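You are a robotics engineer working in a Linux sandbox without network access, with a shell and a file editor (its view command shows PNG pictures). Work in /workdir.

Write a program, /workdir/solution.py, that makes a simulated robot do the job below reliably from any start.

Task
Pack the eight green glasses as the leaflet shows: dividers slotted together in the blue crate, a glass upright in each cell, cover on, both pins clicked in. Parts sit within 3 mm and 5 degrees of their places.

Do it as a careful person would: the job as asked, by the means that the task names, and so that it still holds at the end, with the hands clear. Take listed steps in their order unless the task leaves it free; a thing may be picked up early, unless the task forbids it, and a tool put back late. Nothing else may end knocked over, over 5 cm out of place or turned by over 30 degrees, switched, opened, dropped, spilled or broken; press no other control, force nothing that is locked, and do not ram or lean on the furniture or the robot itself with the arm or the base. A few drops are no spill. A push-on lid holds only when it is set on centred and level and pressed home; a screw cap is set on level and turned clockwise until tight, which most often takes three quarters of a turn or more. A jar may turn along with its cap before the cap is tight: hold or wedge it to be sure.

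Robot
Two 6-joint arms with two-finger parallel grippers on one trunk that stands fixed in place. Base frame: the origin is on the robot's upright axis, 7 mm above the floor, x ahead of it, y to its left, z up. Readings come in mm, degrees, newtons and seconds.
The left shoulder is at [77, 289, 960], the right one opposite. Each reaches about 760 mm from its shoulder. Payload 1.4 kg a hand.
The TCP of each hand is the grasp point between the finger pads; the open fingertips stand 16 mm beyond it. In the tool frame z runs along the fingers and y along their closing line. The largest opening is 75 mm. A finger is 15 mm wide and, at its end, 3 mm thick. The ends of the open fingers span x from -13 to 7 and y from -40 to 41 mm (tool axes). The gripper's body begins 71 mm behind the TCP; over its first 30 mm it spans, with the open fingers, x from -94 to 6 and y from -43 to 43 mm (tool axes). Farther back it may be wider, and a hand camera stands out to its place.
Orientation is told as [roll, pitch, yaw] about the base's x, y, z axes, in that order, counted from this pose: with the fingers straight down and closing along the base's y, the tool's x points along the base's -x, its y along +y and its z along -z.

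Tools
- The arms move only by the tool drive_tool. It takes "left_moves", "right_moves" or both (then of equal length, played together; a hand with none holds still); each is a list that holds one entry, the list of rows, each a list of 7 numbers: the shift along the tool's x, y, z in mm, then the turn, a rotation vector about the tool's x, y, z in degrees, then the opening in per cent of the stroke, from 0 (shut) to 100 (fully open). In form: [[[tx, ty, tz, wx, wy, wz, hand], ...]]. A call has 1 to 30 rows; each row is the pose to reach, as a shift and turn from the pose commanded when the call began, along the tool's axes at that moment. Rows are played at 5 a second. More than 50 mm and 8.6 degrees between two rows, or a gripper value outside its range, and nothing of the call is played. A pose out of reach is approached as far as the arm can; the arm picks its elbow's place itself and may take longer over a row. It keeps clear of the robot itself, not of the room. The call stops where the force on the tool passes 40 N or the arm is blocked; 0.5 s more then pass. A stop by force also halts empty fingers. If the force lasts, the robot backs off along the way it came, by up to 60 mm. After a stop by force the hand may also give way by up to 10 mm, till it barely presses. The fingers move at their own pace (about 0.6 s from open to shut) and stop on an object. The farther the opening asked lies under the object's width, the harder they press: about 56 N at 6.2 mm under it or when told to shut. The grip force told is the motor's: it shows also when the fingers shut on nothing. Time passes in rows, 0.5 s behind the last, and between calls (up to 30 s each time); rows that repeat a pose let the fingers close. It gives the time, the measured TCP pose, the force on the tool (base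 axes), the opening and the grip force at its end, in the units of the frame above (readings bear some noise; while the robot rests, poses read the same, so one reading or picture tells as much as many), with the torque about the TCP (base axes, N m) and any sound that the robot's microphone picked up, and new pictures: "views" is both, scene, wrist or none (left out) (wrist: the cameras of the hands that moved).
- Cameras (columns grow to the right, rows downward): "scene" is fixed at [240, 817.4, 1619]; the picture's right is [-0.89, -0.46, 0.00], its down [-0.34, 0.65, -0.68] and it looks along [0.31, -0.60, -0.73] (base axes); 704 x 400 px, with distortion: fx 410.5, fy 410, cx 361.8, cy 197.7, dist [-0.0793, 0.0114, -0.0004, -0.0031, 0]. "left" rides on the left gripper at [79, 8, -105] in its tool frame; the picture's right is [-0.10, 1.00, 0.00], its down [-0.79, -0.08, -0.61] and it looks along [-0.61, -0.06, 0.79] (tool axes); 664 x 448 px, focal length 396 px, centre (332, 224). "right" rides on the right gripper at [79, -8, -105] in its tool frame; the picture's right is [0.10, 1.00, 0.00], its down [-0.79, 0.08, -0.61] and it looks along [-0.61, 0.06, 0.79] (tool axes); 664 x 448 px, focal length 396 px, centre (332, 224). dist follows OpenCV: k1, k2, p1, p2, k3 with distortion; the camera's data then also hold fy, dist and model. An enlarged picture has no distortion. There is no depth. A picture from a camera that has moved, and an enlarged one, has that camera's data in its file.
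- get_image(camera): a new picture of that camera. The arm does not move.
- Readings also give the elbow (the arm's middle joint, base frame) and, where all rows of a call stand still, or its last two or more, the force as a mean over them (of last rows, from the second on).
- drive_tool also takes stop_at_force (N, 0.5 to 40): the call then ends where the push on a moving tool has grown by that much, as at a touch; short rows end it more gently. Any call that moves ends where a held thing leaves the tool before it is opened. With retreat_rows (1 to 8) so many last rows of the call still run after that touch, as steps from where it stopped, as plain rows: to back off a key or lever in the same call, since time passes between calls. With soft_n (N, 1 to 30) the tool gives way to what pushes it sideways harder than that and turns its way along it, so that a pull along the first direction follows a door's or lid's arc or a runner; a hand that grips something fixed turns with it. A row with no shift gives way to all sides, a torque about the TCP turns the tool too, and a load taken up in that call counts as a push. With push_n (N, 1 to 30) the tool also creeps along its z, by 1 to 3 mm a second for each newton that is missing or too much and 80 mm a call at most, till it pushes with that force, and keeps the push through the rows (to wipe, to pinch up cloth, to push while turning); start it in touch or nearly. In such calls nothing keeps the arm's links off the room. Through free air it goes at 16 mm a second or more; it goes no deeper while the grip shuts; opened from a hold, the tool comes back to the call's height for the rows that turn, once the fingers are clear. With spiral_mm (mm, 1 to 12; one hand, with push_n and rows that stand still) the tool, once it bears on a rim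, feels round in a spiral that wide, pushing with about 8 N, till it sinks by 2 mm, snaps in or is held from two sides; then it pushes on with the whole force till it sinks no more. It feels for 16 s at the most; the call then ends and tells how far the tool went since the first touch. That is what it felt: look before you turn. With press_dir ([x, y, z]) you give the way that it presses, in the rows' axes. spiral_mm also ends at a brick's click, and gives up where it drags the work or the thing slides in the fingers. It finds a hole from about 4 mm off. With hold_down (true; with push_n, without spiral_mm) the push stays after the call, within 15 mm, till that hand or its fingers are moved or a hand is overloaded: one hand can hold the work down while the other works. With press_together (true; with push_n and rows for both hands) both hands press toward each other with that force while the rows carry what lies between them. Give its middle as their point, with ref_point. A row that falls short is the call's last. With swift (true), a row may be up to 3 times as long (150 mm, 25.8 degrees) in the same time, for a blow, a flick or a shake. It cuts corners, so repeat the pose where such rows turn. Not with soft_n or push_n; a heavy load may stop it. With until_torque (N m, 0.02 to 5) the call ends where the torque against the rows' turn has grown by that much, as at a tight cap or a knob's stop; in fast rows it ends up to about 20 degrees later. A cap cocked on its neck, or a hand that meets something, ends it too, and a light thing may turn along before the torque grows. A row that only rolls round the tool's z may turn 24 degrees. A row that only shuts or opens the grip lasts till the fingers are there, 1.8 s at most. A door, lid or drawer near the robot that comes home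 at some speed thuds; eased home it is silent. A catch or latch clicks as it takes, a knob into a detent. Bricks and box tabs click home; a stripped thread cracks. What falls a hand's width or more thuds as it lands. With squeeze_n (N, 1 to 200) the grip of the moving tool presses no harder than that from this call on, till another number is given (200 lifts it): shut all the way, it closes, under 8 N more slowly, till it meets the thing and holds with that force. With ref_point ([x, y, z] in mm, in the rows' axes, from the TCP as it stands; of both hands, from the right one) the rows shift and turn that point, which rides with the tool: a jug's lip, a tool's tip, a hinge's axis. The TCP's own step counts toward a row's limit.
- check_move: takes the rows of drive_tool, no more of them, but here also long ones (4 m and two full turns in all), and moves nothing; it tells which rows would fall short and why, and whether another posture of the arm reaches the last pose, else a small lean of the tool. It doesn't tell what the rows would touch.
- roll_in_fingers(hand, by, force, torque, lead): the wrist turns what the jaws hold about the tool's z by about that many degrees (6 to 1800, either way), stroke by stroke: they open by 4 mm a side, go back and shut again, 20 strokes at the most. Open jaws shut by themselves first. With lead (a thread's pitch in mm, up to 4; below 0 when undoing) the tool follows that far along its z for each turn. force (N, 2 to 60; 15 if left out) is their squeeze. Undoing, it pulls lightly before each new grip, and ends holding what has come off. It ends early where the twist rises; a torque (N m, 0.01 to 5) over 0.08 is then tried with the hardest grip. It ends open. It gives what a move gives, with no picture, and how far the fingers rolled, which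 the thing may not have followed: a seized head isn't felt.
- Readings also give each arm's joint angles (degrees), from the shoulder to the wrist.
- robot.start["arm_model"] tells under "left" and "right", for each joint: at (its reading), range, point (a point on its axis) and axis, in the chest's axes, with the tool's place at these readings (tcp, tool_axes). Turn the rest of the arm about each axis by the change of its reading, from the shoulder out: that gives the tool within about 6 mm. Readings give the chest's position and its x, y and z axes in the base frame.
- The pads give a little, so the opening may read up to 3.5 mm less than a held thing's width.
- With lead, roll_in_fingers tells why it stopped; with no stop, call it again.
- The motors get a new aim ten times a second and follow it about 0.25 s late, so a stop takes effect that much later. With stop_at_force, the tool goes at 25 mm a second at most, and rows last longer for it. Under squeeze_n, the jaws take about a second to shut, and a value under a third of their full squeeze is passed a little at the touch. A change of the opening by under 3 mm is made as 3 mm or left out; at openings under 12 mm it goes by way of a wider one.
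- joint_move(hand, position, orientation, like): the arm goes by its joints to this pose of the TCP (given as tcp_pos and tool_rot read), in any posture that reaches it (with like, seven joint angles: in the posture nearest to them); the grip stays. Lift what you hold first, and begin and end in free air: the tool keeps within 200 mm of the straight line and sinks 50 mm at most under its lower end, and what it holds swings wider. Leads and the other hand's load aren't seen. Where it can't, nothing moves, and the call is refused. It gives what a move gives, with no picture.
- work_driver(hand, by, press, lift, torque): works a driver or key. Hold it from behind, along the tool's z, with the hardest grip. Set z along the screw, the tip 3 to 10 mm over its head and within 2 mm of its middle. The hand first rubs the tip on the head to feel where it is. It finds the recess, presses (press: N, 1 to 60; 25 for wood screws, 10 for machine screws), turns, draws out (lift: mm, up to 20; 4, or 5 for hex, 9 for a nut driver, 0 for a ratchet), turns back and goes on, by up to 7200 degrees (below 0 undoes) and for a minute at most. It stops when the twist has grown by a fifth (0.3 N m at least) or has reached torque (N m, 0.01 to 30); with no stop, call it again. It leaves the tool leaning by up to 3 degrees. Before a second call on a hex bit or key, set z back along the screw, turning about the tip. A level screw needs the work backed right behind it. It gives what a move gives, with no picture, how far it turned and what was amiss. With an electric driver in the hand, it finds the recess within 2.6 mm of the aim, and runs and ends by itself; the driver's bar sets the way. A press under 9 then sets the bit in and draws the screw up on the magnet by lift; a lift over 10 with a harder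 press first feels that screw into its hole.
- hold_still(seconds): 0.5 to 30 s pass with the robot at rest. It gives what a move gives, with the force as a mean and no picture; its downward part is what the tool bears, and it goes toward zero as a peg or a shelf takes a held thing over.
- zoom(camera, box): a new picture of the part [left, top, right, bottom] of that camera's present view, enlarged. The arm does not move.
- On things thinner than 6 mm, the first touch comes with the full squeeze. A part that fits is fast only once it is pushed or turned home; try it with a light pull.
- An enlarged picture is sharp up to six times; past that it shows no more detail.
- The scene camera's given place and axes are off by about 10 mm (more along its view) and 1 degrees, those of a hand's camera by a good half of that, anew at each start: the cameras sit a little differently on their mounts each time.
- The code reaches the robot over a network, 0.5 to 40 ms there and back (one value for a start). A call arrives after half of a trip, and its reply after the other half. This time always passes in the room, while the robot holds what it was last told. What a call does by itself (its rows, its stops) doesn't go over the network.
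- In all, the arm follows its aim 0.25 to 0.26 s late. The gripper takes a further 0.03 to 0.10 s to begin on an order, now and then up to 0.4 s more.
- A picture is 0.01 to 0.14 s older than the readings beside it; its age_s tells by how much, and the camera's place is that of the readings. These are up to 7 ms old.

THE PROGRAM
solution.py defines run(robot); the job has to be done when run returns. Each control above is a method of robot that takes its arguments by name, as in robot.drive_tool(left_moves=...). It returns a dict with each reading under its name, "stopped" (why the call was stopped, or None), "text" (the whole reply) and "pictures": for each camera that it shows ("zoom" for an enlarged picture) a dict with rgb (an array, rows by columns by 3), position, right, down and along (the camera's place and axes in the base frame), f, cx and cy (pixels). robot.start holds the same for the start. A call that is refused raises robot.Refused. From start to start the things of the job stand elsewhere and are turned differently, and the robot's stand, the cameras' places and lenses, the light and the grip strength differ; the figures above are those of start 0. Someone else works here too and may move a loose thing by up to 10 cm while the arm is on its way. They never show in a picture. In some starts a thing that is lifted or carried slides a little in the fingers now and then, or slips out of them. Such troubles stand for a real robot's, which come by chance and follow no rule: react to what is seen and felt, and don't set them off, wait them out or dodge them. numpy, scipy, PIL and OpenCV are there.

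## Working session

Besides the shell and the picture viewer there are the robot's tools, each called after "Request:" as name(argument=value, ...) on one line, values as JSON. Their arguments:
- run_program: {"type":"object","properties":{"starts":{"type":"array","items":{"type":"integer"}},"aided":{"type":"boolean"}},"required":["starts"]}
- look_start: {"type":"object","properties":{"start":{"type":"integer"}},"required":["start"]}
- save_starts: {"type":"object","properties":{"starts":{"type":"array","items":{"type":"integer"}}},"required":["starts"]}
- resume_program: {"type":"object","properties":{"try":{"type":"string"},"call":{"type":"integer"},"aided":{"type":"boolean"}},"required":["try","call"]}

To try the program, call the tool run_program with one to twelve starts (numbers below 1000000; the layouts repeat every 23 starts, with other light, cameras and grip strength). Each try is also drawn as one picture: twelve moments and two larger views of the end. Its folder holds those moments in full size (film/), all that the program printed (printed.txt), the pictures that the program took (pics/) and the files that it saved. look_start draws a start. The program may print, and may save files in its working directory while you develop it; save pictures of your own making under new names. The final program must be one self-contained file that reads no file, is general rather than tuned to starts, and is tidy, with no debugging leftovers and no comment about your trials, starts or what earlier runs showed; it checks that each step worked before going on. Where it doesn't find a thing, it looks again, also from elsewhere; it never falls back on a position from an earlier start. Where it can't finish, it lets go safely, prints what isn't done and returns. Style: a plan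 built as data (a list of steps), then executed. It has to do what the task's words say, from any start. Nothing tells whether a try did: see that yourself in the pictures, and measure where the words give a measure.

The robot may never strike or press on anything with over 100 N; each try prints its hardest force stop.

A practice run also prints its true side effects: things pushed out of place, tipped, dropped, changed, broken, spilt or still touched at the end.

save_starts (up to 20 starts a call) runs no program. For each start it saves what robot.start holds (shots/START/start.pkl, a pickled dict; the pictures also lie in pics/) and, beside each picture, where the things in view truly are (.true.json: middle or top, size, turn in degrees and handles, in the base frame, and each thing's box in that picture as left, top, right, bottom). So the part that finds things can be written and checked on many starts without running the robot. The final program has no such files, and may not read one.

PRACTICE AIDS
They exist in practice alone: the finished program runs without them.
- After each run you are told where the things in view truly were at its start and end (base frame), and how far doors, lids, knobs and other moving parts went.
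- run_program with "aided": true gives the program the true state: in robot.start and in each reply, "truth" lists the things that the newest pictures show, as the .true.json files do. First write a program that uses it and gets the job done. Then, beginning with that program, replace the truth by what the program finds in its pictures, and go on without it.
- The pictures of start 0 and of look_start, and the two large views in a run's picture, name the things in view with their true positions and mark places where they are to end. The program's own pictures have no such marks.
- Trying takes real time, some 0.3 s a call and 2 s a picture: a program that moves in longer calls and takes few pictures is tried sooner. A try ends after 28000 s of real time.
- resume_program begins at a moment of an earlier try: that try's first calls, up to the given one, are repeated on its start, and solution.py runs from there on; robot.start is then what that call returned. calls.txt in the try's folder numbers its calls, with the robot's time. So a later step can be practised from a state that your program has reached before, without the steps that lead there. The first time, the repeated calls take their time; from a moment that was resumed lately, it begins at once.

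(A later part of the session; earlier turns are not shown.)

View /workdir/runs/104_start302/film.png

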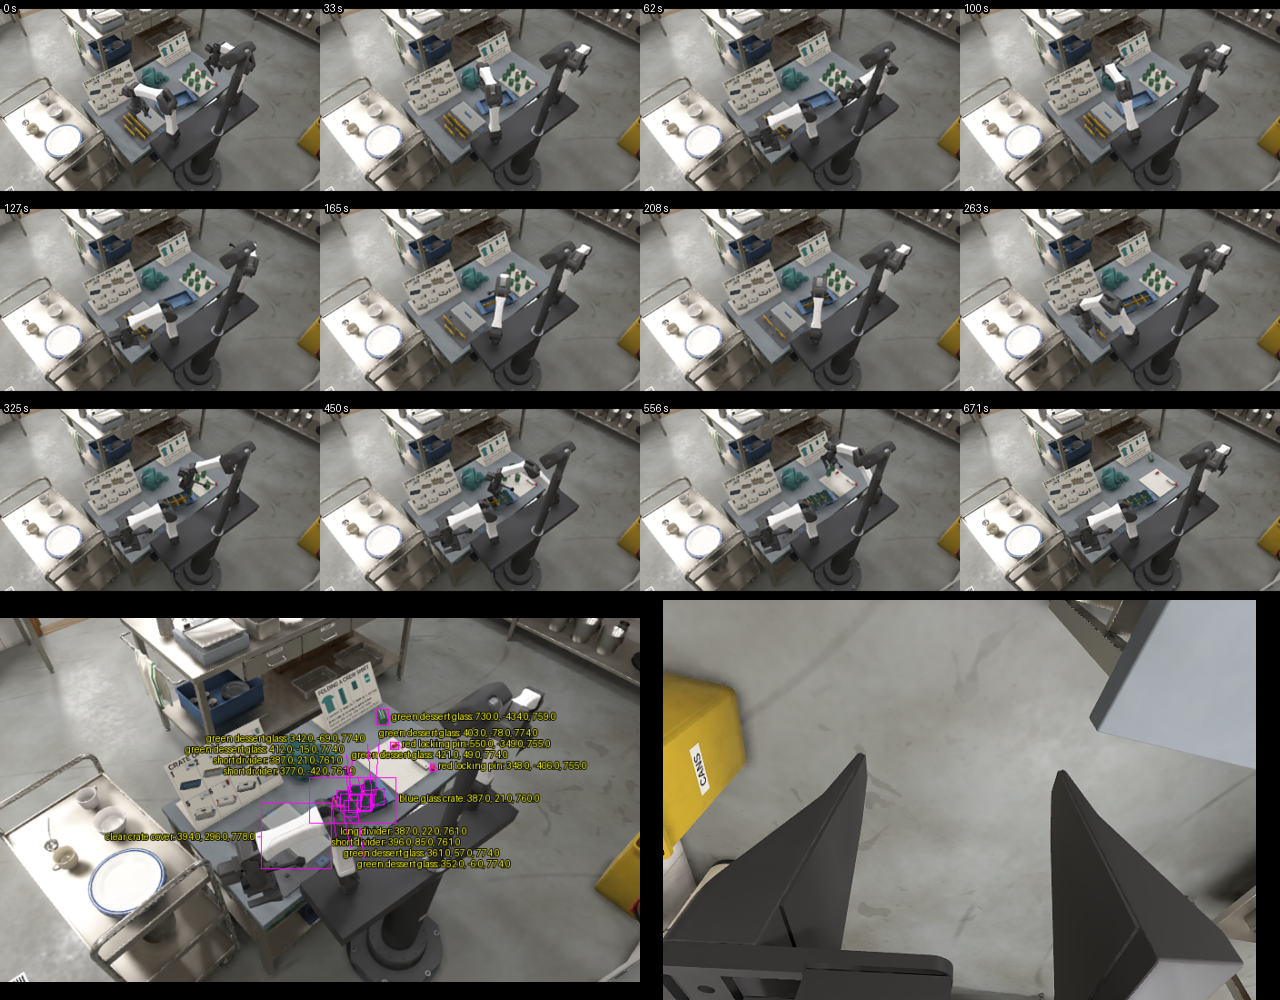

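View /workdir/runs/104_start307/film.png

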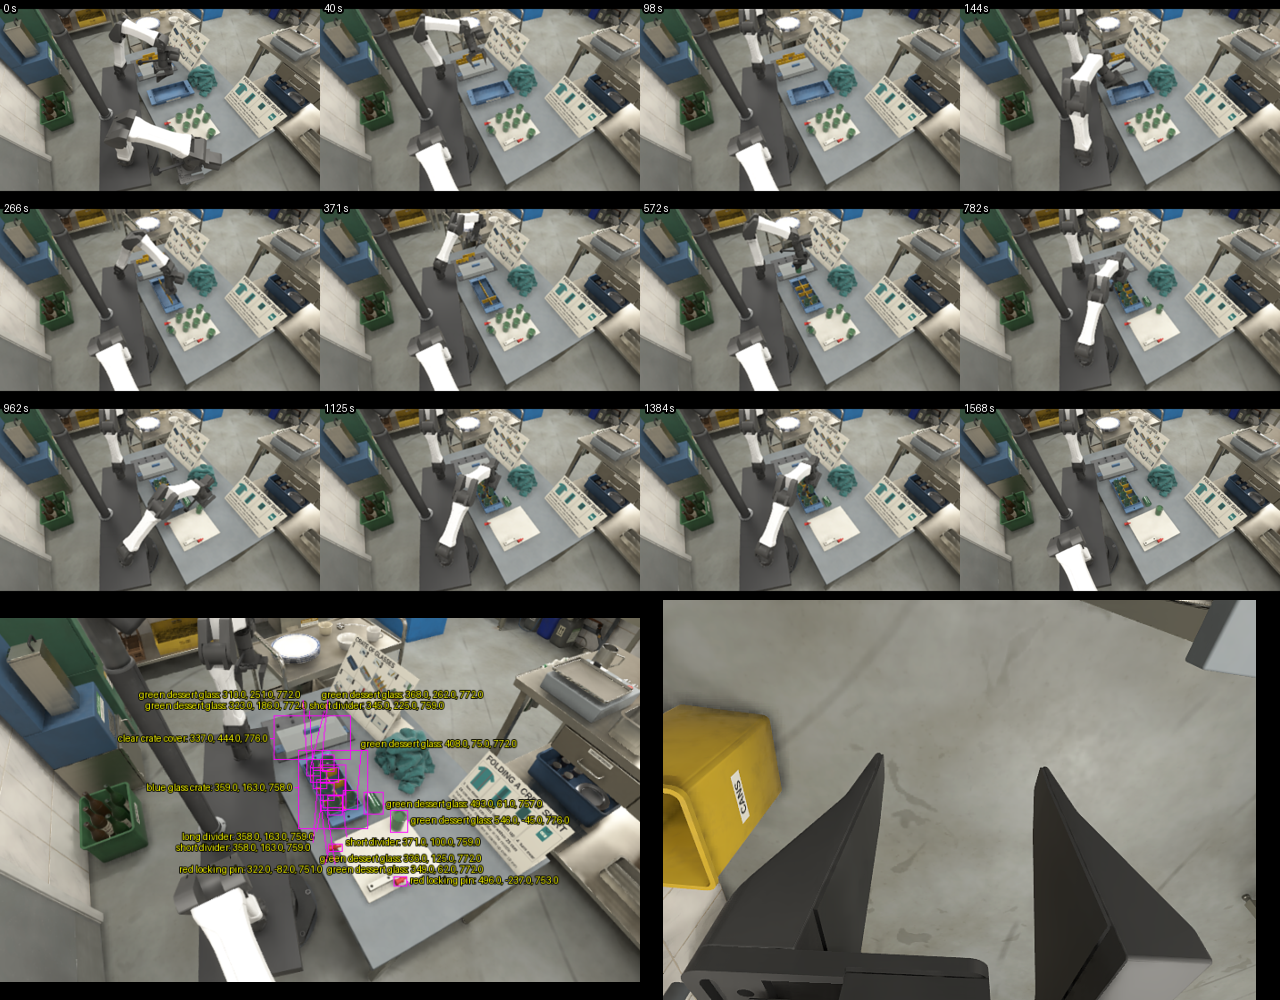

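```bash
cd /workdir && cat src/j_run.py src/i_hands.py
```

```text
# ---------------------------------------------------------------- the plan
# Each step is repeated until it tells that it is done.

PLAN = [
    ('calibrate the arms', Packer.get_ready),
    ('find the parts', Packer.survey),
    ('slot the long divider into the crate', Packer.fill, LONG),
    ('slot the short dividers onto it', Packer.fill, SHORT),
    ('stand a glass in each cell', Packer.fill, GLASS),
    ('put the cover on', Packer.fill, COVER),
    ('click both pins in', Packer.fill, PIN),
    ('take the hands away', Packer.clear_hands),
]


def perform(packer, action, *arguments):
    """Tells whether the step got done."""
    mishaps = 0
    for _ in range(36):
        try:
            if mishaps:
                packer.recover()
            if action(packer, *arguments):
                return True
            mishaps = 0
        except Exception as trouble:  # whatever it is, the hand is freed and the step is tried again
            print(trouble)
            mishaps += 1
            if mishaps == 6:
                break
    return False


def run(robot):
    packer = Packer(robot)
    for number, (_, *step) in enumerate(PLAN):
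        if not perform(packer, *step):
            undone = PLAN[number:-1] if perform(packer, Packer.clear_hands) else PLAN[number:]
            print('Not done:', '; '.join(name for name, *_ in undone) or 'nothing')
            return

# ---------------------------------------------------------------- handling

# Where a thing is offered to its seat, one after the other: along the fingers' plane, across it, and turned.
OFFERS = [(0, 0, 0)] * 2 + [sign * np.array(offset) for offset in
                            [(2.5, 0, 0), (0, 2, 0), (2, 2, 0), (2, -2, 0), (5, 0, 0), (0, 0, 0.8), (0, 4.5, 0), (8, 0, 0)]
                            for sign in (0, -1, 1)]
PUSHES = (4, 8, 12, 15, 18, 21, 24, 27, 30, 33, 35)  # N on a pin
SLIDES = [shift(x, 0, z) @ spin(y=pitch) for x, z, pitch in
          [(4, 0, 0), (-4, 0, 0), (8, 0, 0), (-8, 0, 0), (0, 4, 0), (0, 8, 0), (0, -4, 0), (0, 0, 5), (0, 0, -5),
           (0, 0, 10), (0, 0, -10), (0, 4, 5), (0, 4, -5)]]
SWINGS = [spin(y=sign * pitch) for pitch in (16, 23, 32) for sign in (1, -1)]  # a round thing is held at two points only


def raised(tool, height):
    return shift(z=height) @ tool


def backed_off(tool, distance):
    """The pose from which open fingers go straight down over what they are to grip."""
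    return pose(distance * unit(UP - tool[2, 1] * tool[:3, 1])) @ tool


def clicked(arm):
    return 'snap' in arm.heard or 'click' in arm.heard


def skidded(arm, goal):
    return np.hypot(*arm.misses(goal).mean(0)[:2]) > 8


class Packer(Scout):
    """Takes things, carries them and puts them into their seats."""

    def __init__(self, robot):
        super().__init__(robot)
        self.chooser = Chooser(self.bench, list(self.arms.values()))

    def see_held(self, arm, picture):
        """Measures how the thing sits in the fingers."""
        kind = arm.held.kind
        if not arm.holding:
            raise Trouble(f'the {kind.name} has slipped out of the hand')
        shape = self.bench.crate_shape() if kind is CRATE else kind.shape
        found = refit(picture, placed(shape, arm.grasp), arm.tool, 2.5, (1.5, 0.6, 1.5, 1.8, 2, 1.8),
                      SLIDES + SWINGS if kind.round else SLIDES, 0.2)
        if found.share > kind.shares[0] and found.count > 11:
            arm.hold = inverse(arm.tool) @ found.frame @ arm.grasp
            if found.share > kind.shares[1]:
                arm.grasp = arm.hold

    def opening(self, tool, thing, width):
        """An opening that leaves the fingers as much room outside as inside."""
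        gap = gaps(self.bench.blocks([thing]), balls_at(tool[None], gripper_balls(width + SPARE)))[0]
        return width + np.clip(SPARE / 2 + gap, 5, 14)

    def take(self, arm, thing, move):
        """Brings the open fingers down over a thing and grips it."""
        def see_grip(look):
            if not self.see_thing(look, thing, 2.5, 0.3):
                raise Trouble(f'the {kind.name} is not between the fingers')
            return thing.frame @ hold

        kind = thing.kind
        hold, width = kind.holds[move.twin, move.grip], kind.widths[move.grip]
        opening, arm.opening = self.opening(thing.frame @ hold, thing, width), STROKE
        thing.shun(hold)  # until it has worked
        picture = self.bench.peek(arm, backed_off(thing.frame @ hold, 55), thing.hull, kind.aside)
        if not self.see_thing(picture, thing, *((6, 0.55) if thing.looks < 2 else (3, 0.3))):
            raise Trouble(f'the {kind.name} is not where it was')
        arm.opening = opening
        self.bench.travel(arm, backed_off(thing.frame @ hold, 45))
        arm.settle(backed_off(thing.frame @ hold, 30), (opening - width) / 6)
        arm.slide(thing.frame @ hold, 9)
        if np.linalg.norm(difference(arm.tool, thing.frame @ hold)[:3]) > 9:
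            raise Trouble(f'the hand does not get down to the {kind.name}')
        arm.home_in(see_grip, 1.2)
        self.close_on(arm, thing, move)
        thing.qualms, thing.looks = 0.0, 0

    def close_on(self, arm, thing, move):
        """Grips the thing that is between the open fingers."""
        kind, before = thing.kind, arm.tool
        grip, width = kind.grips[move.grip], kind.widths[move.grip]
        for squeeze in (6, 200) if kind.round else (200,):
            arm.grip(0, squeeze_n=squeeze)
            if not max(0.45 * width, width - 4.8) < arm.width < 1.04 * width + 0.9:
                raise Trouble(f'the fingers missed the {kind.name}')
        slip = difference(inverse(grip), inverse(before) @ thing.frame @ kind.twins[move.twin])
        arm.grasp = arm.hold = inverse(grip) @ nudge(slip * [1, 0, 1, 0, 1, 0])
        arm.held, thing.frame, thing.seat = thing, before @ arm.hold, None
        for part in self.bench.packed if kind is CRATE else ():
            part.seat = kind.twins[move.twin] @ part.seat
        self.bench.vacate(thing)

    def lift(self, arm):
        arm.slide(raised(arm.tool, arm.held.kind.lift), 16)
        self.see_held(arm, arm.picture())

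    def regrip(self, arm, move):
        """Stands the held divider beside its rack and grips it anew: edge-on, a slide in the fingers hardly shows."""
        def see_grip(look):  # it may lean on a finger, so the hand follows it only along its length
            seen = refit(look, thing.kind.shape, thing.frame, 5, (4, 1, 0.3, 5, 0.1, 1), SLIDES[:4])
            thing.frame = thing.frame @ shift(difference(thing.frame, seen.frame)[0])
            return thing.frame @ grip

        thing = arm.held
        grip = thing.kind.grips[move.grip]
        frames = np.array([levelled(thing.frame) @ shift(y=y) for y in (-14, 14)])
        frame = frames[gaps(self.bench.blocks([thing]), balls_at(frames @ grip, gripper_balls(12))).argmax()]
        arm.slide(raised(arm.tool, 35))
        self.bench.travel(arm, raised(frame @ grip, thing.kind.lift + 20))
        arm.settle(raised(frame @ grip, 45), 1.5)
        arm.slide(raised(frame @ grip, 5), 6)
        arm.held, rack, thing.frame = None, thing.frame, frame
        arm.grip(9)
        arm.slide(frame @ grip)
        arm.home_in(see_grip, 2.5)
        self.close_on(arm, thing, move._replace(twin=0))
        self.lift(arm)
        thing.frame = rack

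    def let_go(self, arm, at_once=False):
        """Eases off, opens the fingers after that or at once, and draws them away."""
        thing = arm.held
        thing.frame, arm.held = arm.tool @ arm.hold, None
        self.bench.set_crate(self.bench.crate.frame)
        opening = self.opening(arm.tool, thing, arm.width + 1.5)
        arm.opening = opening if at_once else 0
        arm.press(0)
        arm.grip(opening)
        arm.slide(backed_off(arm.tool, 50), 16)

    def set_down(self, arm, frame):
        kind = arm.held.kind
        self.bench.travel(arm, raised(frame @ inverse(arm.hold), kind.lift))
        self.see_held(arm, arm.picture())
        arm.settle(raised(frame @ inverse(arm.hold), 20), 1.2, 16)
        arm.slide(raised(frame @ inverse(arm.hold), -6), 5)
        arm.press(2)
        self.let_go(arm)

    def over(self, arm, seat, height, offer=(0, 0, 0)):
        """The tool's pose when what it holds is so high over that seat."""
        frame = self.bench.crate.frame @ shift(z=height) @ seat
        return frame @ shift(*offer[:2]) @ spin(z=offer[2]) @ inverse(arm.hold)

    def height(self, arm, seat):
        """How high the held thing is over its seat."""
        return (inverse(self.bench.crate.frame @ seat) @ arm.tool @ arm.hold)[2, 3]

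    def approach(self, arm, seat):
        """Takes the held thing high over its seat, making sure of the crate on the way."""
        kind, crate = arm.held.kind, self.bench.crate
        for _ in range(2):
            picture = self.bench.peek(arm, self.over(arm, seat, kind.lift), apply(crate.frame, CRATE_POINTS))
            self.see_held(arm, picture)
            if self.see_crate(arm, picture, *((0.8, 0.25) if kind is COVER else (7, 0.55))):
                break
            self.locate_crate(self.use(HANDS[arm.hand == 'left']) if kind is COVER else arm)
            self.use(arm.hand)
        self.bench.travel(arm, self.over(arm, seat, kind.lift))
        arm.settle(self.over(arm, seat, kind.lift - 10), 2.5)

    def align(self, arm, seat, height, offer, within):
        """Sees the held thing and the crate in one picture, and brings the thing to that height over its seat."""
        def see_both(picture):
            self.see_held(arm, picture)
            if arm.held.kind is not COVER and not self.see_crate(arm, picture, 2, 0.4) and height > 1:
                raise Trouble('the crate is not where it was')
            return self.over(arm, seat, height, offer)

        arm.home_in(see_both, within)

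    def lower(self, arm, seat, height, offer):
        """Lowers the held thing gently to that height over its seat; tells whether it got there."""
        for _ in range(2):  # a stretched arm trails far behind at first
            arm.slide(self.over(arm, seat, height, offer), 7)
            if self.height(arm, seat) < height + 8:
                return True
        return False

    def rock(self, arm, seat, offer):
        """Rocks a divider that has turned in the fingers and jams between the crate's walls; tells whether it sank."""
        hold = arm.hold
        heights = -arm.misses(self.over(arm, seat, 0, offer))[:, 2]
        if heights.max() > 35 or np.ptp(heights) > 5:  # it rests on the rim
            return False
        for pitch in (-3, 3, -6, 0):
            arm.hold = hold @ spin(y=pitch * np.sign(inverse(hold)[0, 3]))
            arm.slide(self.over(arm, seat, 0, offer), 7)
            if self.height(arm, seat) < 10:
                return True
        return False

    def offer(self, arm, seat, offer):
        """Lowers the held thing gently into the mouth of its seat; tells whether it went in."""
        kind = arm.held.kind
        for height in (kind.entry + 6, kind.entry - 14, 10)[:3 if kind.entry > 20 else 1]:
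            if not (self.lower(arm, seat, height, offer) or kind in (LONG, SHORT) and self.rock(arm, seat, offer)):
                return False
            if height > kind.entry:
                self.align(arm, seat, kind.entry + 4, offer, 1.5 if kind is GLASS else 0.8)
        if kind is GLASS:  # nothing guides it to the middle of its cell
            self.align(arm, seat, 0.7, (0.9, 0, 0), 0.6)
        elif kind is PIN:  # pressed this far, it stands firmly enough for the last push
            arm.slide(self.over(arm, seat, 0, offer), 7)
            arm.press(10, self.over(arm, seat, 0, offer))
            if skidded(arm, self.over(arm, seat, 0, offer)):
                return clicked(arm)
        else:
            arm.slide(self.over(arm, seat, -3, offer), 7)
            arm.press(4)
        return self.height(arm, seat) < {GLASS: 7, COVER: 3, PIN: 6}.get(kind, 14) or clicked(arm)

    def insert(self, arm, seat, move):
        """Offers the held thing to its seat till it goes in, and leaves it there."""
        thing, arm.heard, in_place = arm.held, '', False
        for count, offer in enumerate(OFFERS[:8] if thing.kind is GLASS else OFFERS):
            try:
                if count > 1 and not any(offer) and thing.kind in (LONG, SHORT) and not self.bench.strays(thing.kind):
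                    self.regrip(arm, move)
                if not (any(offer) and in_place):
                    self.approach(arm, seat)
                if self.offer(arm, seat, offer):
                    break
                in_place = True
            except Trouble:
                in_place = False
                if not arm.holding:
                    raise
            arm.slide(raised(arm.tool, max(thing.kind.entry + 8 - self.height(arm, seat), 8)))
        else:
            thing.qualms = 3.0 * (np.arange(len(thing.kind.grips)) == move.grip)
            raise Trouble(f'the {thing.kind.name} does not go into its seat')
        self.leave_in(arm, seat)

    def leave_in(self, arm, seat):
        """Lets go of a thing in its seat and checks how it sits."""
        thing = arm.held
        self.let_go(arm, thing.kind is PIN)  # gripped in its hole, a pin passes any jerk on to the glasses
        thing.seat, thing.clicked = seat, clicked(arm)
        self.bench.set_crate(self.bench.crate.frame)
        self.confirm(arm, thing)

    def ease_cover_down(self):
        """Wiggles a cover that is pinned at one end and has sprung onto the crate's rim at the other."""
        self.search(COVER)
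        cover, seat = self.chooser.next_of(COVER)
        move, _ = self.chooser.route(cover, cover.frame)
        arm = self.use(HANDS[move.arm])
        self.take(arm, cover, move)
        seat = facing(seat, inverse(self.bench.crate.frame) @ cover.frame)
        with contextlib.suppress(Trouble):
            for x, y, _ in [*ring([(0, 5)]), (0, 0, 0)]:
                arm.slide(self.over(arm, seat, -2, (x, y, 0)), 4)
        self.leave_in(arm, seat)

    def click_in(self, pin):
        """Presses with the shut fingertips on the head of a pin that stands in its hole, till it clicks."""
        def see_head(look):
            if not self.see_crate(arm, look, 2, 0.3):
                raise Trouble('the crate is not where it was')
            return raised(pose(askew) @ pin.frame @ touch, 13)

        bench = self.bench
        which, touch = self.chooser.push(pin)
        arm = self.use(HANDS[which])
        arm.opening = STROKE
        picture = bench.peek(arm, raised(pin.frame @ touch, 45), np.r_[pin.hull, apply(bench.crate.frame, CRATE_POINTS)])
        if not self.see_crate(arm, picture, 7):
            picture = self.locate_crate(arm)
        askew = (self.confirm(arm, pin, picture) - pin.frame)[:3] @ [0, 0, PIN_LENGTH, 1] * [1, 1, 0]
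        askew -= np.clip(askew, -1.5, 1.5)
        arm.opening, arm.heard = 0, ''
        bench.travel(arm, raised(pose(askew) @ pin.frame @ touch, 30))
        arm.slide(raised(pose(askew) @ pin.frame @ touch, 16))
        arm.home_in(see_head, 0.8)
        arm.slide(pose(askew) @ pin.frame @ touch, 5)
        with contextlib.suppress(Trouble):  # as the pin snaps home, the hand may be stopped
            for force in PUSHES:
                arm.press(force, pin.frame @ touch)
                if clicked(arm) or force > 8 and skidded(arm, pin.frame @ touch):
                    break
            arm.press(4)
        pin.clicked = clicked(arm)
        arm.slide(raised(arm.tool, 40))

    def rake(self, arm, glass):
        """Rolls a glass that lies too far off to be gripped toward the arm, under the shut fingers."""
        x, y, _ = glass.middle - ARM_FOOT[arm.hand]
        top = pose(glass.middle + UP * GLASS_RADIUS) @ spin(z=math.degrees(math.atan2(y, x)))
        slant = grips([(0, 0)], [72])[0] @ spin(z=70)
        overlap = max((reach for reach in range(8, 22, 2) if arm.reach(top @ shift(reach - 15) @ slant)[1] > 3), default=0)
        if not overlap:
            raise Trouble('a glass has rolled out of reach')
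        arm.opening = 0
        self.bench.travel(arm, top @ shift(-50, 0, 35) @ slant)
        arm.settle(top @ shift(overlap - 15, 0, 18) @ slant, 2)
        arm.slide(top @ shift(overlap - 15, 0, -2) @ slant, 5)
        arm.slide(top @ shift(-40, 0, 0) @ slant, 10)
        arm.slide(top @ shift(-60, 0, 50) @ slant)
        self.bench.lose(glass, glass.frame)

    def carry(self, kind):
        """Brings one thing of this kind into a seat, if need be by way of stopovers at which it is gripped anew."""
        bench = self.bench
        thing, seat = self.chooser.next_of(kind)
        for _ in range(4):
            goal = bench.crate.frame @ seat
            if thing.seat is None and not self.inspect(self.use(self.chooser.likely_hand(thing, goal)), thing):
                break
            if kind is GLASS and tilt(thing.frame) > 45 and self.chooser.strains(kind, thing.frame).min() >= NEVER:
                self.rake(self.busy, thing)
                break
            move, frame = self.chooser.route(thing, goal)
            arm = self.use(HANDS[move.arm])
            if kind is COVER and frame is goal:  # it will veil the crate, so that is measured beforehand
                tool = raised(goal @ kind.holds[move.goal_twin, move.grip], kind.lift)
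                if not self.see_crate(arm, bench.peek(arm, tool, apply(bench.crate.frame, CRATE_POINTS)), 7):
                    self.locate_crate(arm)
                    break
            self.take(arm, thing, move)
            self.lift(arm)
            if frame is goal:
                self.insert(arm, seat @ kind.twins[move.goal_twin], move)
                break
            self.set_down(arm, frame @ kind.twins[move.goal_twin])

    def move_crate(self):
        """Moves the crate, while it is still light, to where it is easier to pack; tells whether that was needed."""
        bench = self.bench
        better = not any(thing.kind is GLASS for thing in bench.packed) and self.chooser.crate_move()
        if better:
            move, frame = better
            arm = self.use(HANDS[move.arm])
            before = bench.crate.frame
            self.locate_crate(arm)
            if np.linalg.norm(difference(before, bench.crate.frame)) < 8:
                self.take(arm, bench.crate, move)
                self.lift(arm)
                self.set_down(arm, frame @ CRATE.twins[move.goal_twin])
                self.locate_crate(arm)
        return bool(better)

    def fill(self, kind):
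        """One more step toward having a thing in each seat of its kind; tells whether all are seen to be there."""
        bench = self.bench
        proud = [pin for pin in bench.packed if pin.kind is PIN and not pin.clicked]
        if kind is PIN and bench.vacant(COVER):
            self.ease_cover_down()
        elif proud:
            self.click_in(proud[0])
            if bench.vacant(PIN):  # pinned at one end only, the cover may spring up at the other
                self.confirm(self.busy, *bench.of(COVER))
        elif bench.vacant(kind):
            self.search(kind)
            if not self.move_crate():
                self.carry(kind)
        else:
            picture = self.locate_crate(self.busy)
            for thing in bench.of(kind) if kind.round else ():
                self.confirm(self.busy, thing, picture)
            return not bench.vacant(kind)
        return False

    def recover(self):
        """Frees the working hand after a mishap: what it still holds goes back to where it was taken from."""
        arm = self.busy
        if arm is None:
            return
        if not arm.holding:
            if arm.held:
                self.bench.lose(arm.held, arm.tool @ arm.hold)
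                self.robot.hold_still(seconds=4)
            arm.held = None
            arm.grip(min(max(arm.width + 6, 12), STROKE))
        if arm.tool[2, 3] < self.bench.table + 150:
            arm.slide(raised(arm.tool, 45))
        if arm.held:
            self.set_down(arm, arm.held.frame)

    def clear_hands(self):
        if self.busy and self.busy.held:
            self.recover()
        for arm in self.arms.values():
            self.rest(arm)
        return True
```

```bash
cd /workdir && cat src/g_choose.py src/b_things.py
```

```text
# ---------------------------------------------------------------- choosing hands and grips
# Each way to hold a thing somewhere has a cost, in an array by arm, twin and grip.

NEVER, STOPOVER, CRATE_MOVE = 100.0, 5.0, 8.0
Move = namedtuple('Move', 'cost arm twin grip goal_twin')
WAYS = [spin(z=way) for way in range(0, 360, 30)]
RESTS = {  # how a thing can be set down for a while, each with its cost; a glass set down at a slant rights itself
    GLASS: [(0, np.eye(4))] + [(2, shift(z=5.6) @ way @ spin(y=15)) for way in WAYS]
    + [(9, shift(z=23.2) @ way @ spin(y=88) @ shift(z=-33)) for way in WAYS[::2]],
    PIN: [(0, shift(z=10.1) @ way @ spin(y=87) @ shift(z=-29)) for way in WAYS],
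}


def crowding(gap):
    return np.where(gap > 0.3, 6 * np.exp(-np.maximum(gap, 0) / 2.5), NEVER)


class Chooser:
    def __init__(self, bench, arms):
        self.bench, self.arms = bench, arms

    def strains(self, kind, frame, wary=0):
        """The costs of reach, of lean and of coming near what stays where it is; `wary` is that of bare reach."""
        tools = frame @ kind.holds
        costs = np.full((len(self.arms),) + tools.shape[:2], NEVER)
        rolls = (tilt(frame) > 45) & (abs(kind.grips[:, 2, 1]) < 0.5)
        askew = np.where(rolls, 0.12 if kind is PIN else 0.3, 0.45) if kind.round else 0.8
        upright = np.argwhere((tools[..., 2, 2] < -0.35) & (abs(tools[..., 2, 1]) < askew))
        tools = tools[tuple(upright.T)]
        for cost, arm in zip(costs, self.arms):
            joints, room = arm.reach(np.array([tools, shift(z=kind.lift) @ tools]))
            room = np.minimum(room, 160 - joints[..., 2]).min(0)
            good = room > 1
            if good.any():
                cost[tuple(upright[good].T)] = (
                    5 / (room[good] + 2) + wary * (room[good] < 3) + 4 * (1 + tools[good, 2, 2]) + 8 * tools[good, 2, 1] ** 2
                    + 0.3 * (joints[0, good, 5] / 120) ** 2 + 0.5 * (joints[0, good, 4] / 45) ** 2
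                    + crowding(self.bench.headroom(balls_at(tools[good], HAND_BODY))))
        return costs + kind.qualms

    @staticmethod
    def crowded(kind, frame, blocks, asked=True):
        """The costs of the open hand coming near these blocks, by twin and grip."""
        costs = np.zeros(kind.holds.shape[:2])
        asked = np.nonzero(np.broadcast_to(asked, costs.shape))
        if len(asked[0]):
            hands = balls_at(frame @ kind.holds[asked], gripper_balls(kind.widths[asked[1]] + SPARE))
            costs[asked] = crowding(gaps(blocks, hands))
        return costs

    def costs(self, kind, frame, blocks):
        costs = self.strains(kind, frame)
        for cost, arm, free in zip(costs, self.arms, costs < NEVER):
            if free.any():
                cost[free] += crowding(gaps(blocks, wrist_balls(arm.hand, frame @ kind.holds[free])) - 10)
        return costs + self.crowded(kind, frame, blocks, costs.min(0) < NEVER)

    def taking(self, thing, gone=()):
        """The costs of taking a thing from where it rests, when these others have gone."""
        bench = self.bench
        costs = self.costs(thing.kind, thing.frame, bench.blocks([thing, *gone]))
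        if not bench.vacant(COVER):  # the packed crate gets a wide berth, as a nudge may shift the glasses in it
            berth = [part._replace(skin=8.0) for part in bench.blocks(bench.of(PIN, HOLDER))]
            costs += np.minimum(self.crowded(thing.kind, thing.frame, berth, costs.min(0) < NEVER), 6)
        return costs + thing.qualms

    def leaving(self, thing, goal):
        return self.costs(thing.kind, goal, self.bench.blocks([thing]))

    def seating(self, kind, frame, blocks, wary=0):
        """Roughly the costs of leaving a thing here: only a divider is held so low that these blocks are in the way."""
        costs = self.strains(kind, frame, wary)
        return costs + self.crowded(kind, frame, blocks, (costs.min(0) < NEVER) & (kind in (LONG, SHORT)))

    def move(self, taking, leaving):
        both = taking.min(1) + leaving.min(1)
        arm, grip = np.unravel_index(both.argmin(), both.shape)
        return Move(both.min(), arm, taking[arm, :, grip].argmin(), grip, leaving[arm, :, grip].argmin())

    def push(self, pin):
        """The arm that best presses on a pin's head, and its tool's pose there in the pin's frame."""
        costs = self.costs(PIN_HEAD, pin.frame, self.bench.blocks([pin]))
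        arm, twin, grip = np.unravel_index(costs.argmin(), costs.shape)
        if costs.min() >= NEVER:
            raise Trouble('no hand can press on the pin')
        return arm, PIN_HEAD.holds[twin, grip]

    @staticmethod
    def pairing(things, takings, leavings):
        """Which thing best goes to which seat: rows of cost, thing and seat."""
        kind, leavings, costs = things[0].kind, np.min(leavings, 2), []
        for thing, taking in zip(things, np.min(takings, 2)):
            possible = (kind is not PIN and tilt(thing.frame) < 45) | (kind.grips[:, 2, 2] > -0.66)  # after a stopover
            indirect = taking.min() + leavings[..., possible].min((1, 2)) + (STOPOVER if kind.round else NEVER)
            costs.append(np.minimum((taking + leavings).min((1, 2)), indirect))
        rows, seats = linear_sum_assignment(np.power(costs, 1.5))
        return [(costs[row][seat], row, seat) for row, seat in zip(rows, seats)]

    def next_of(self, kind):
        """The thing of this kind to be packed next, and its seat."""
        bench = self.bench
        strays = sorted(bench.strays(kind), key=lambda thing: -thing.middle[2])
        seats = [seat for seat in bench.vacant(kind)
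                 if not any(other.contains(apply(bench.crate.frame @ seat, kind.middle)) for other in strays[1:])]
        leavings = [self.seating(kind, bench.crate.frame @ seat, bench.blocks(bench.of(kind))) for seat in seats]
        if not (strays or bench.loose(kind)):
            raise Trouble(f'no {kind.name} is to be seen')
        for things in (strays[:1] or bench.loose(kind), bench.of(kind)):  # if need be, a packed one moves over
            takings = [self.strains(kind, thing.frame) for thing in things]
            cost, which, where = min((cost + self.taking(things[which]).min(), which, where)
                                     for cost, which, where in sorted(self.pairing(things, takings, leavings))[:4])
            if cost < NEVER or kind is not SHORT:
                break
        return things[which], seats[where]

    def likely_hand(self, thing, goal):
        move = self.move(3 * self.strains(thing.kind, thing.frame), self.strains(thing.kind, goal))
        return HANDS[move.arm] if move.cost < 3 * NEVER else nearest_hand(thing.middle)

    def wide_places(self, thing):
        """Frames near the crate or its cover at which it has room on the bare table, in mixed order, with their costs."""
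        bench = self.bench
        spots = COARSE.level(bench.table)[::4, ::4][bench.bare[::4, ::4] > CRATE_WIDTH + 5]
        spots = spots[np.linalg.norm(spots - thing.frame[:3, 3], axis=1) < 260]
        foot = lattice(*box(CRATE_BODY if thing.kind is CRATE else CRATE_LENGTH, CRATE_WIDTH, 0, 0), 20)
        blocks = bench.blocks([thing]) + bench.scenery
        for k in np.random.default_rng(0).permutation(60 * len(spots)):
            frame = pose(spots[k // 60]) @ spin(z=6 * k % 360)
            margin = COARSE.at(bench.bare, apply(frame, foot)).min() - 7
            if margin > 0:
                margin = min(margin, gaps(blocks, as_balls(apply(frame, thing.kind.hull))[None])[0] - 14)
            if margin > 0:
                yield 12 / (margin + 3), frame

    def small_places(self, thing):
        """Frames at which a glass or pin can be set down, on the bare table or on a board, with their costs."""
        bench = self.bench
        spots = np.reshape([*bench.spots, *COARSE.level(bench.table)[bench.bare > 30]], (-1, 3))
        room = np.r_[np.full(len(bench.spots), 45), bench.bare[bench.bare > 30]]
        if len(spots):
            room = np.minimum(room, gaps(bench.blocks([thing]) + bench.scenery, as_balls(spots + UP * 10)[:, None]) - 10)
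        while (room > 30).any():
            spot, narrow = spots[room.argmax()], 60 / (room.max() - 15)
            yield from ((narrow + qualm, pose(spot) @ rest) for qualm, rest in RESTS[thing.kind])
            room[np.linalg.norm(spots - spot, axis=1) < 40] = 0

    def stopovers(self, thing):
        if thing.kind is not COVER:
            return list(self.small_places(thing)) if thing.kind.round else []
        former = [(0, frame) for frame in self.bench.lain
                  if gaps(self.bench.blocks([thing]), as_balls(apply(frame, COVER.hull))[None])[0] > 2]
        return former + list(itertools.islice(self.wide_places(thing), 400))

    def route(self, thing, goal):
        """The next move of a thing, and the frame it leads to: the goal or a stopover."""
        taking, leaving = self.taking(thing), self.leaving(thing, goal)
        direct = self.move(taking, leaving)
        routes = [(direct.cost, direct, goal)]
        if direct.cost >= (taking.min() + leaving.min() + STOPOVER if thing.kind.round else NEVER):
            def via(costs):
                turning = (costs.min((1, 2)) + leaving.min((1, 2))).min() + 3 * STOPOVER  # with one more stopover
                return self.move(taking, costs).cost + min(self.move(costs, leaving).cost, turning) + 1

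            frames = sorted(self.stopovers(thing), key=lambda pair: pair[0] + via(self.strains(thing.kind, pair[1])))
            for narrow, frame in frames[:80]:
                costs = self.leaving(thing, frame)
                routes.append((narrow + via(costs), self.move(taking, costs), frame))
        cost, move, frame = min(routes, key=lambda route: route[0])
        if cost >= NEVER:
            raise Trouble(f'no hand can take the {thing.kind.name} to its place')
        return move, frame

    def crate_move(self):
        """A move that brings the crate to where the rest of the packing is much easier, or None."""
        bench, crate = self.bench, self.bench.crate
        work, inside, gone = [], blocks_of(CRATE, np.eye(4)), [crate]
        for kind, seats in SEATS.items():
            gone += bench.of(kind)
            takings = [self.taking(thing, gone) for thing in bench.loose(kind)]
            if takings:
                places = [(seat, self.crowded(kind, seat, inside)) for seat in bench.vacant(kind)]
                work.append((kind, takings, places, bench.blocks(gone)))
            inside += [part for seat in seats for part in blocks_of(kind, seat)]

        def effort(frame, limit):
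            """The next divider has to go in here; for the rest the crate can be moved again, till it holds glasses."""
            dividers, rest, total = [], 0.0, 0.0
            for kind, takings, places, outside in sorted(work, key=lambda part: part[0] is GLASS):
                leavings = [self.seating(kind, frame @ seat, outside, 9) + crowded for seat, crowded in places]
                pairs = self.pairing(bench.loose(kind), takings, leavings)
                costs = sorted(cost - takings[thing].min() for cost, thing, _ in pairs)
                dividers, rest = (dividers + costs, rest) if kind in (LONG, SHORT) else (dividers, rest + sum(costs))
                total = dividers[0] + np.minimum(dividers[1:], 50).sum() + min(rest, 48) if dividers else rest
                if total > limit:
                    break
            return total

        least, best = effort(crate.frame, np.inf) - CRATE_MOVE, None
        if least < 24:
            return None
        taking = self.taking(crate)
        for narrow, frame in itertools.islice(self.wide_places(crate), 700):
            if (taking + self.strains(CRATE, frame)).min() < NEVER:
                cost = np.linalg.norm(frame[:3, 3] - crate.frame[:3, 3]) / 60 + narrow
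                cost += effort(frame, least - cost)
                costs = cost + taking + (self.leaving(crate, frame) if cost < least else 0)
                if costs.min() < least:
                    arm, twin, grip = np.unravel_index(costs.argmin(), costs.shape)
                    least, best = costs.min(), (Move(costs.min(), arm, twin, grip, twin), frame)
        return best

# ---------------------------------------------------------------- kinds of things

SPARE = 7.0  # how much wider than the thing the fingers open where room is short


def grips(places, leans):
    """Tool poses on a thing: at these (x, z) places, closing along its y and leaning camera-down about that line."""
    return np.array([shift(x, 0, z) @ spin(y=-lean) @ pose(axes=FINGERS_DOWN) for x, z in places for lean in leans])


def bite(tools, depth):
    """The same grips, drawn back till the fingertips reach `depth` under each place."""
    lowest = (tools[:, 2, :3] @ FINGER_BACK.T).min(1)
    return np.array([tool @ shift(z=(depth + low) / -tool[2, 2]) for tool, low in zip(tools, lowest)])


def ring(levels, count=8):
    return np.concatenate([circle(UP * z, radius, 1, ANY, count).points for z, radius in levels])


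def lattice(low, high, step=34.0):
    return np.array(list(itertools.product(*(np.linspace(a, b, 1 + math.ceil((b - a) / step))
                                             for a, b in zip(low, high)))))


@dataclass(eq=False)
class Kind:
    """What a sort of thing looks like, how much room it takes and how it is handled."""
    name: str
    count: int
    shape: object
    bulk: list
    colour: str
    grips: object = ()
    widths: object = 0.0  # between the fingers, for each grip
    qualms: object = 0.0  # how much worse than the best each grip is
    weight: float = 0.0
    entry: float = 0.0  # how far over its seat it meets the seat's rim
    lift: float = 0.0  # how far it goes straight up and down
    aside: float = 0.0  # how far from its plane a camera has to be to see it well
    play: tuple = (2.5, 2.5, 1, 0.7, 0.7, 0.7)  # how it can be shifted and turned in its seat
    perches: tuple = ()  # how it can be stuck over its seat
    leeway: float = 2.3  # how far it may be seen off its seat before it is put in anew
    shares: tuple = (0.45, 0.85)  # of its edges that must show in the hand for it to be seen, and to be seen well
    round: bool = False
    seated: object = None  # what shows of it in its seat, where that is not all of it
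    opaque: object = None  # the corners of what can't be seen through, where that is not all of it

    def __post_init__(self):
        self.hull = np.concatenate([ring([(low[2], high[0]), (high[2], high[0])], 12) if self.round
                                    else lattice(low, high) for low, high in self.bulk])
        self.opaque = self.hull if self.opaque is None else self.opaque
        self.seated = self.seated or self.shape
        self.middle = (self.hull.min(0) + self.hull.max(0)) / 2
        self.twins = np.array([spin(z=angle) for angle in range(0, 360, 10 if self.round else 180)])
        self.holds = self.twins[:, None] @ np.reshape(self.grips, (-1, 4, 4))
        self.widths, self.qualms = (np.broadcast_to(values, len(self.grips)) for values in (self.widths, self.qualms))

    def centred(self, frame):
        """What shows of a thing that is turned like this frame, as a shape about its middle."""
        return placed(GLASS_PATCH if self is GLASS and tilt(frame) > 35 else self.shape, pose(-self.middle))


def divider(name, count, half, slots, slots_up, offsets):
    places = [(x, DIVIDER_HEIGHT - 8) for x in offsets]
    deep, shallow = (bite(grips(places, range(-30, 41, 5)), depth) for depth in (14, 8))
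    tools = np.r_[deep, shallow]
    qualms = 0.2 * (tools[:, 0, 3] / 30) ** 2 + np.repeat([0, 0.7], len(deep))
    return Kind(name, count, divider_shape(half, slots, slots_up), [box(half, 1.5, 0, DIVIDER_HEIGHT)], 'yellow', tools,
                widths=3, qualms=qualms, weight=half / 300, entry=CRATE_TOP - FLOOR, lift=66, aside=64,
                play=(0.3, 0.6, 3, 0.1, 2, 0.4), perches=[shift(z=height) for height in (5, 12, 20, 28)],
                seated=divider_top(half))


def round_grips(depth, *groups):
    """Grips, widths and qualms from groups of them; the fingertips reach `depth` beyond the thing's axis."""
    rows = ((tool @ shift(1.3, 0, depth - 16), *rest) for tools, *rest in groups for tool in tools)
    return map(np.array, zip(*rows))


def endwise(length, off_axis):
    return [shift(z=length / 2) @ spin(x=way) @ shift(z=-off_axis) for way in (90, -90)], length


ACROSS = (75, 90, 105, -75, -90, -105)
GLASS_GRIPS = round_grips(
    12.5, (grips([(0, GLASS_HEIGHT - 8)], range(-55, 81, 5)), 48.5, 0),
    # for a glass that has fallen over:
    (grips([(0, 20)], ACROSS), 46, 2), (grips([(0, 46)], ACROSS), 48, 2),
    (grips([(0, 12)], (130, 139, 150, -130)), 45.4, 2), (*endwise(GLASS_HEIGHT, 16), 3),
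    (grips([(-5, 3)], (138,)), 45, 8), (grips([(5, 63)], (-38,)), 48.5, 8))
PIN_GRIPS = round_grips(
    6.5, (grips([(0, 29)], (15, 30, 40, 46, 50, 55, 60, 125, -125, *ACROSS)), 21, 0),
    (grips([(0, 39)], (-56, -62, -68)), 21, 0), (grips([(0, 39)], (-45, -50)), 21, 0.5),
    (grips([(0, 29)], (0, -15)), 21, 0.8),  # the head hides the tip from the camera
    # for a pin that lies hemmed in or stands on its head:
    (grips([(0, 19), (0, 39)], ACROSS), 20.5, 1.5), (*endwise(PIN_LENGTH, 0), 2),
    (grips([(0, 7)], (*ACROSS[3:], 125, 135, -135, -145)), 7.9, 2))
PIN_TOUCHES = np.concatenate([  # the shut fingers' lowest corner bears on the middle of the head
    grips([(0, PIN_LENGTH)], [lean]) @ shift(-np.clip(lean / 2, -5, 5), 0, -16) for lean in range(-35, 56, 5)])

LONG = divider('long divider', 1, LONG_HALF, (PITCH, 0, -PITCH), True, (-38, -28, 26, 36))
SHORT = divider('short divider', 3, SHORT_HALF, (0,), False, (-36, -28, -20))
GLASS = Kind('glass', 8, glass_shape, [box(GLASS_RADIUS, GLASS_RADIUS, 0, GLASS_HEIGHT)], 'green', *GLASS_GRIPS,
             weight=1.6, entry=CRATE_TOP - FLOOR, lift=85, play=(4, 4, 0.2, 0.2, 0.2, 0.01), round=True,
             leeway=1.9, shares=(0.6, 0.6), seated=lambda eye: GLASS_RIM)
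COVER = Kind('cover', 1, cover_shape(),
             [box(COVER_LENGTH, COVER_WIDTH, 0, COVER_HEIGHT), box(CRATE_LENGTH, TAB_WIDTH, 0, TAB),
              box(HANDLE_LENGTH, 7, COVER_HEIGHT, HANDLE_TOP)], 'blue',
             bite(grips([(0, HANDLE_TOP - 10)], range(-30, 46, 5)), 9),
             widths=14, weight=2.0, entry=CRATE_TOP - LEDGE, lift=55, play=(3, 3, 3, 2, 2, 1),
             perches=[shift(z=10)] + [shift(z=5) @ spin(2 * x, y) for x, y, _ in ring([(0, 2.1)], 4)],
             opaque=corners(*box(HANDLE_LENGTH, 7, COVER_HEIGHT, HANDLE_TOP)))
PIN = Kind('pin', 2, Turned(PIN_PROFILE, RED), [box(10.5, 10.5, PIN_SHAFT, PIN_LENGTH), box(4, 4, 0, PIN_SHAFT)],
           'red', *PIN_GRIPS, weight=0.1, entry=PIN_SHAFT, lift=62, play=(1, 1, 4, 3, 3, 0.01),
           perches=[shift(z=5), shift(z=10)] + [shift(z=9) @ pose(axes=turn(lean)) for lean in ring([(0, 13)])],
           round=True, seated=Turned(PIN_PROFILE[3:], RED))
PIN_HEAD = Kind('pin', 0, PIN.shape, PIN.bulk, 'red', PIN_TOUCHES, widths=-SPARE, lift=30, round=True)
CRATE = Kind('crate', 1, EMPTY_CRATE, [box(CRATE_BODY, CRATE_WIDTH, 0, FLOOR), *EMPTY_CRATE.blocks], 'blue',
             shift(y=(INNER_WIDTH + CRATE_WIDTH) / 2) @ bite(grips([(-40, 38), (24, 38)], range(-20, 41, 10)), 24),
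             widths=10.5, weight=4.4, lift=25)
HOLDER = Kind('pin holder', 1, holder_shape(), [box(*HOLDER_SIZE[:2], 0, HOLDER_SIZE[2])], 'white')
SEATS = {  # where the parts go, in the crate's frame
    LONG: [shift(z=FLOOR)],
    SHORT: [shift(k * PITCH, 0, FLOOR) @ spin(z=90) for k in (-1, 0, 1)],
    GLASS: [shift(x, y, FLOOR) for x in (-96, -32, 32, 96) for y in (-30, 30)],
    COVER: [shift(z=LEDGE)],
    PIN: [shift(x, 0, LEDGE + TAB - PIN_SHAFT) for x in (-HOLE, HOLE)],
}


class Thing:
    def __init__(self, kind, frame):
        if kind.round:
            frame = frame @ spin(z=math.degrees(math.atan2(frame[2, 1], frame[2, 0])))  # its y is level
        self.kind, self.frame = kind, frame
        self.seat = None  # its pose in the crate's frame, once it is there
        self.leeway = kind.leeway
        self.clicked = False
        self.looks = 0  # each close look at it is from another side
        self.qualms = 0.0  # about the ways of taking it that have failed

    @property
    def middle(self):
        return apply(self.frame, self.kind.middle)

    @property
    def hull(self):
        return apply(self.frame, self.kind.hull)

    def best_side(self, place):
        """The direction from which it is best seen by an arm that stands at this place."""
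        return UP + self.frame[:3, 1] * np.sign(self.frame[:3, 1] @ (place - self.middle)) * self.kind.aside / 120

    def shun(self, hold):
        alike = np.linalg.norm((self.kind.holds - hold) * [1, 1, 1, 0.04], axis=(2, 3)) < 0.7
        self.qualms = self.qualms + 1.5 * alike

    def is_at(self, other):
        return self.kind is other.kind and np.linalg.norm(self.middle - other.middle) < 18

    def is_in(self, seat):
        return self.seat is not None and np.allclose(self.seat[:3, 3], seat[:3, 3])

    def contains(self, point):
        size = np.maximum(self.kind.hull.max(0) - self.kind.middle, 14) * 1.1
        return (abs(apply(inverse(self.frame), point) - self.kind.middle) < size).all()
```

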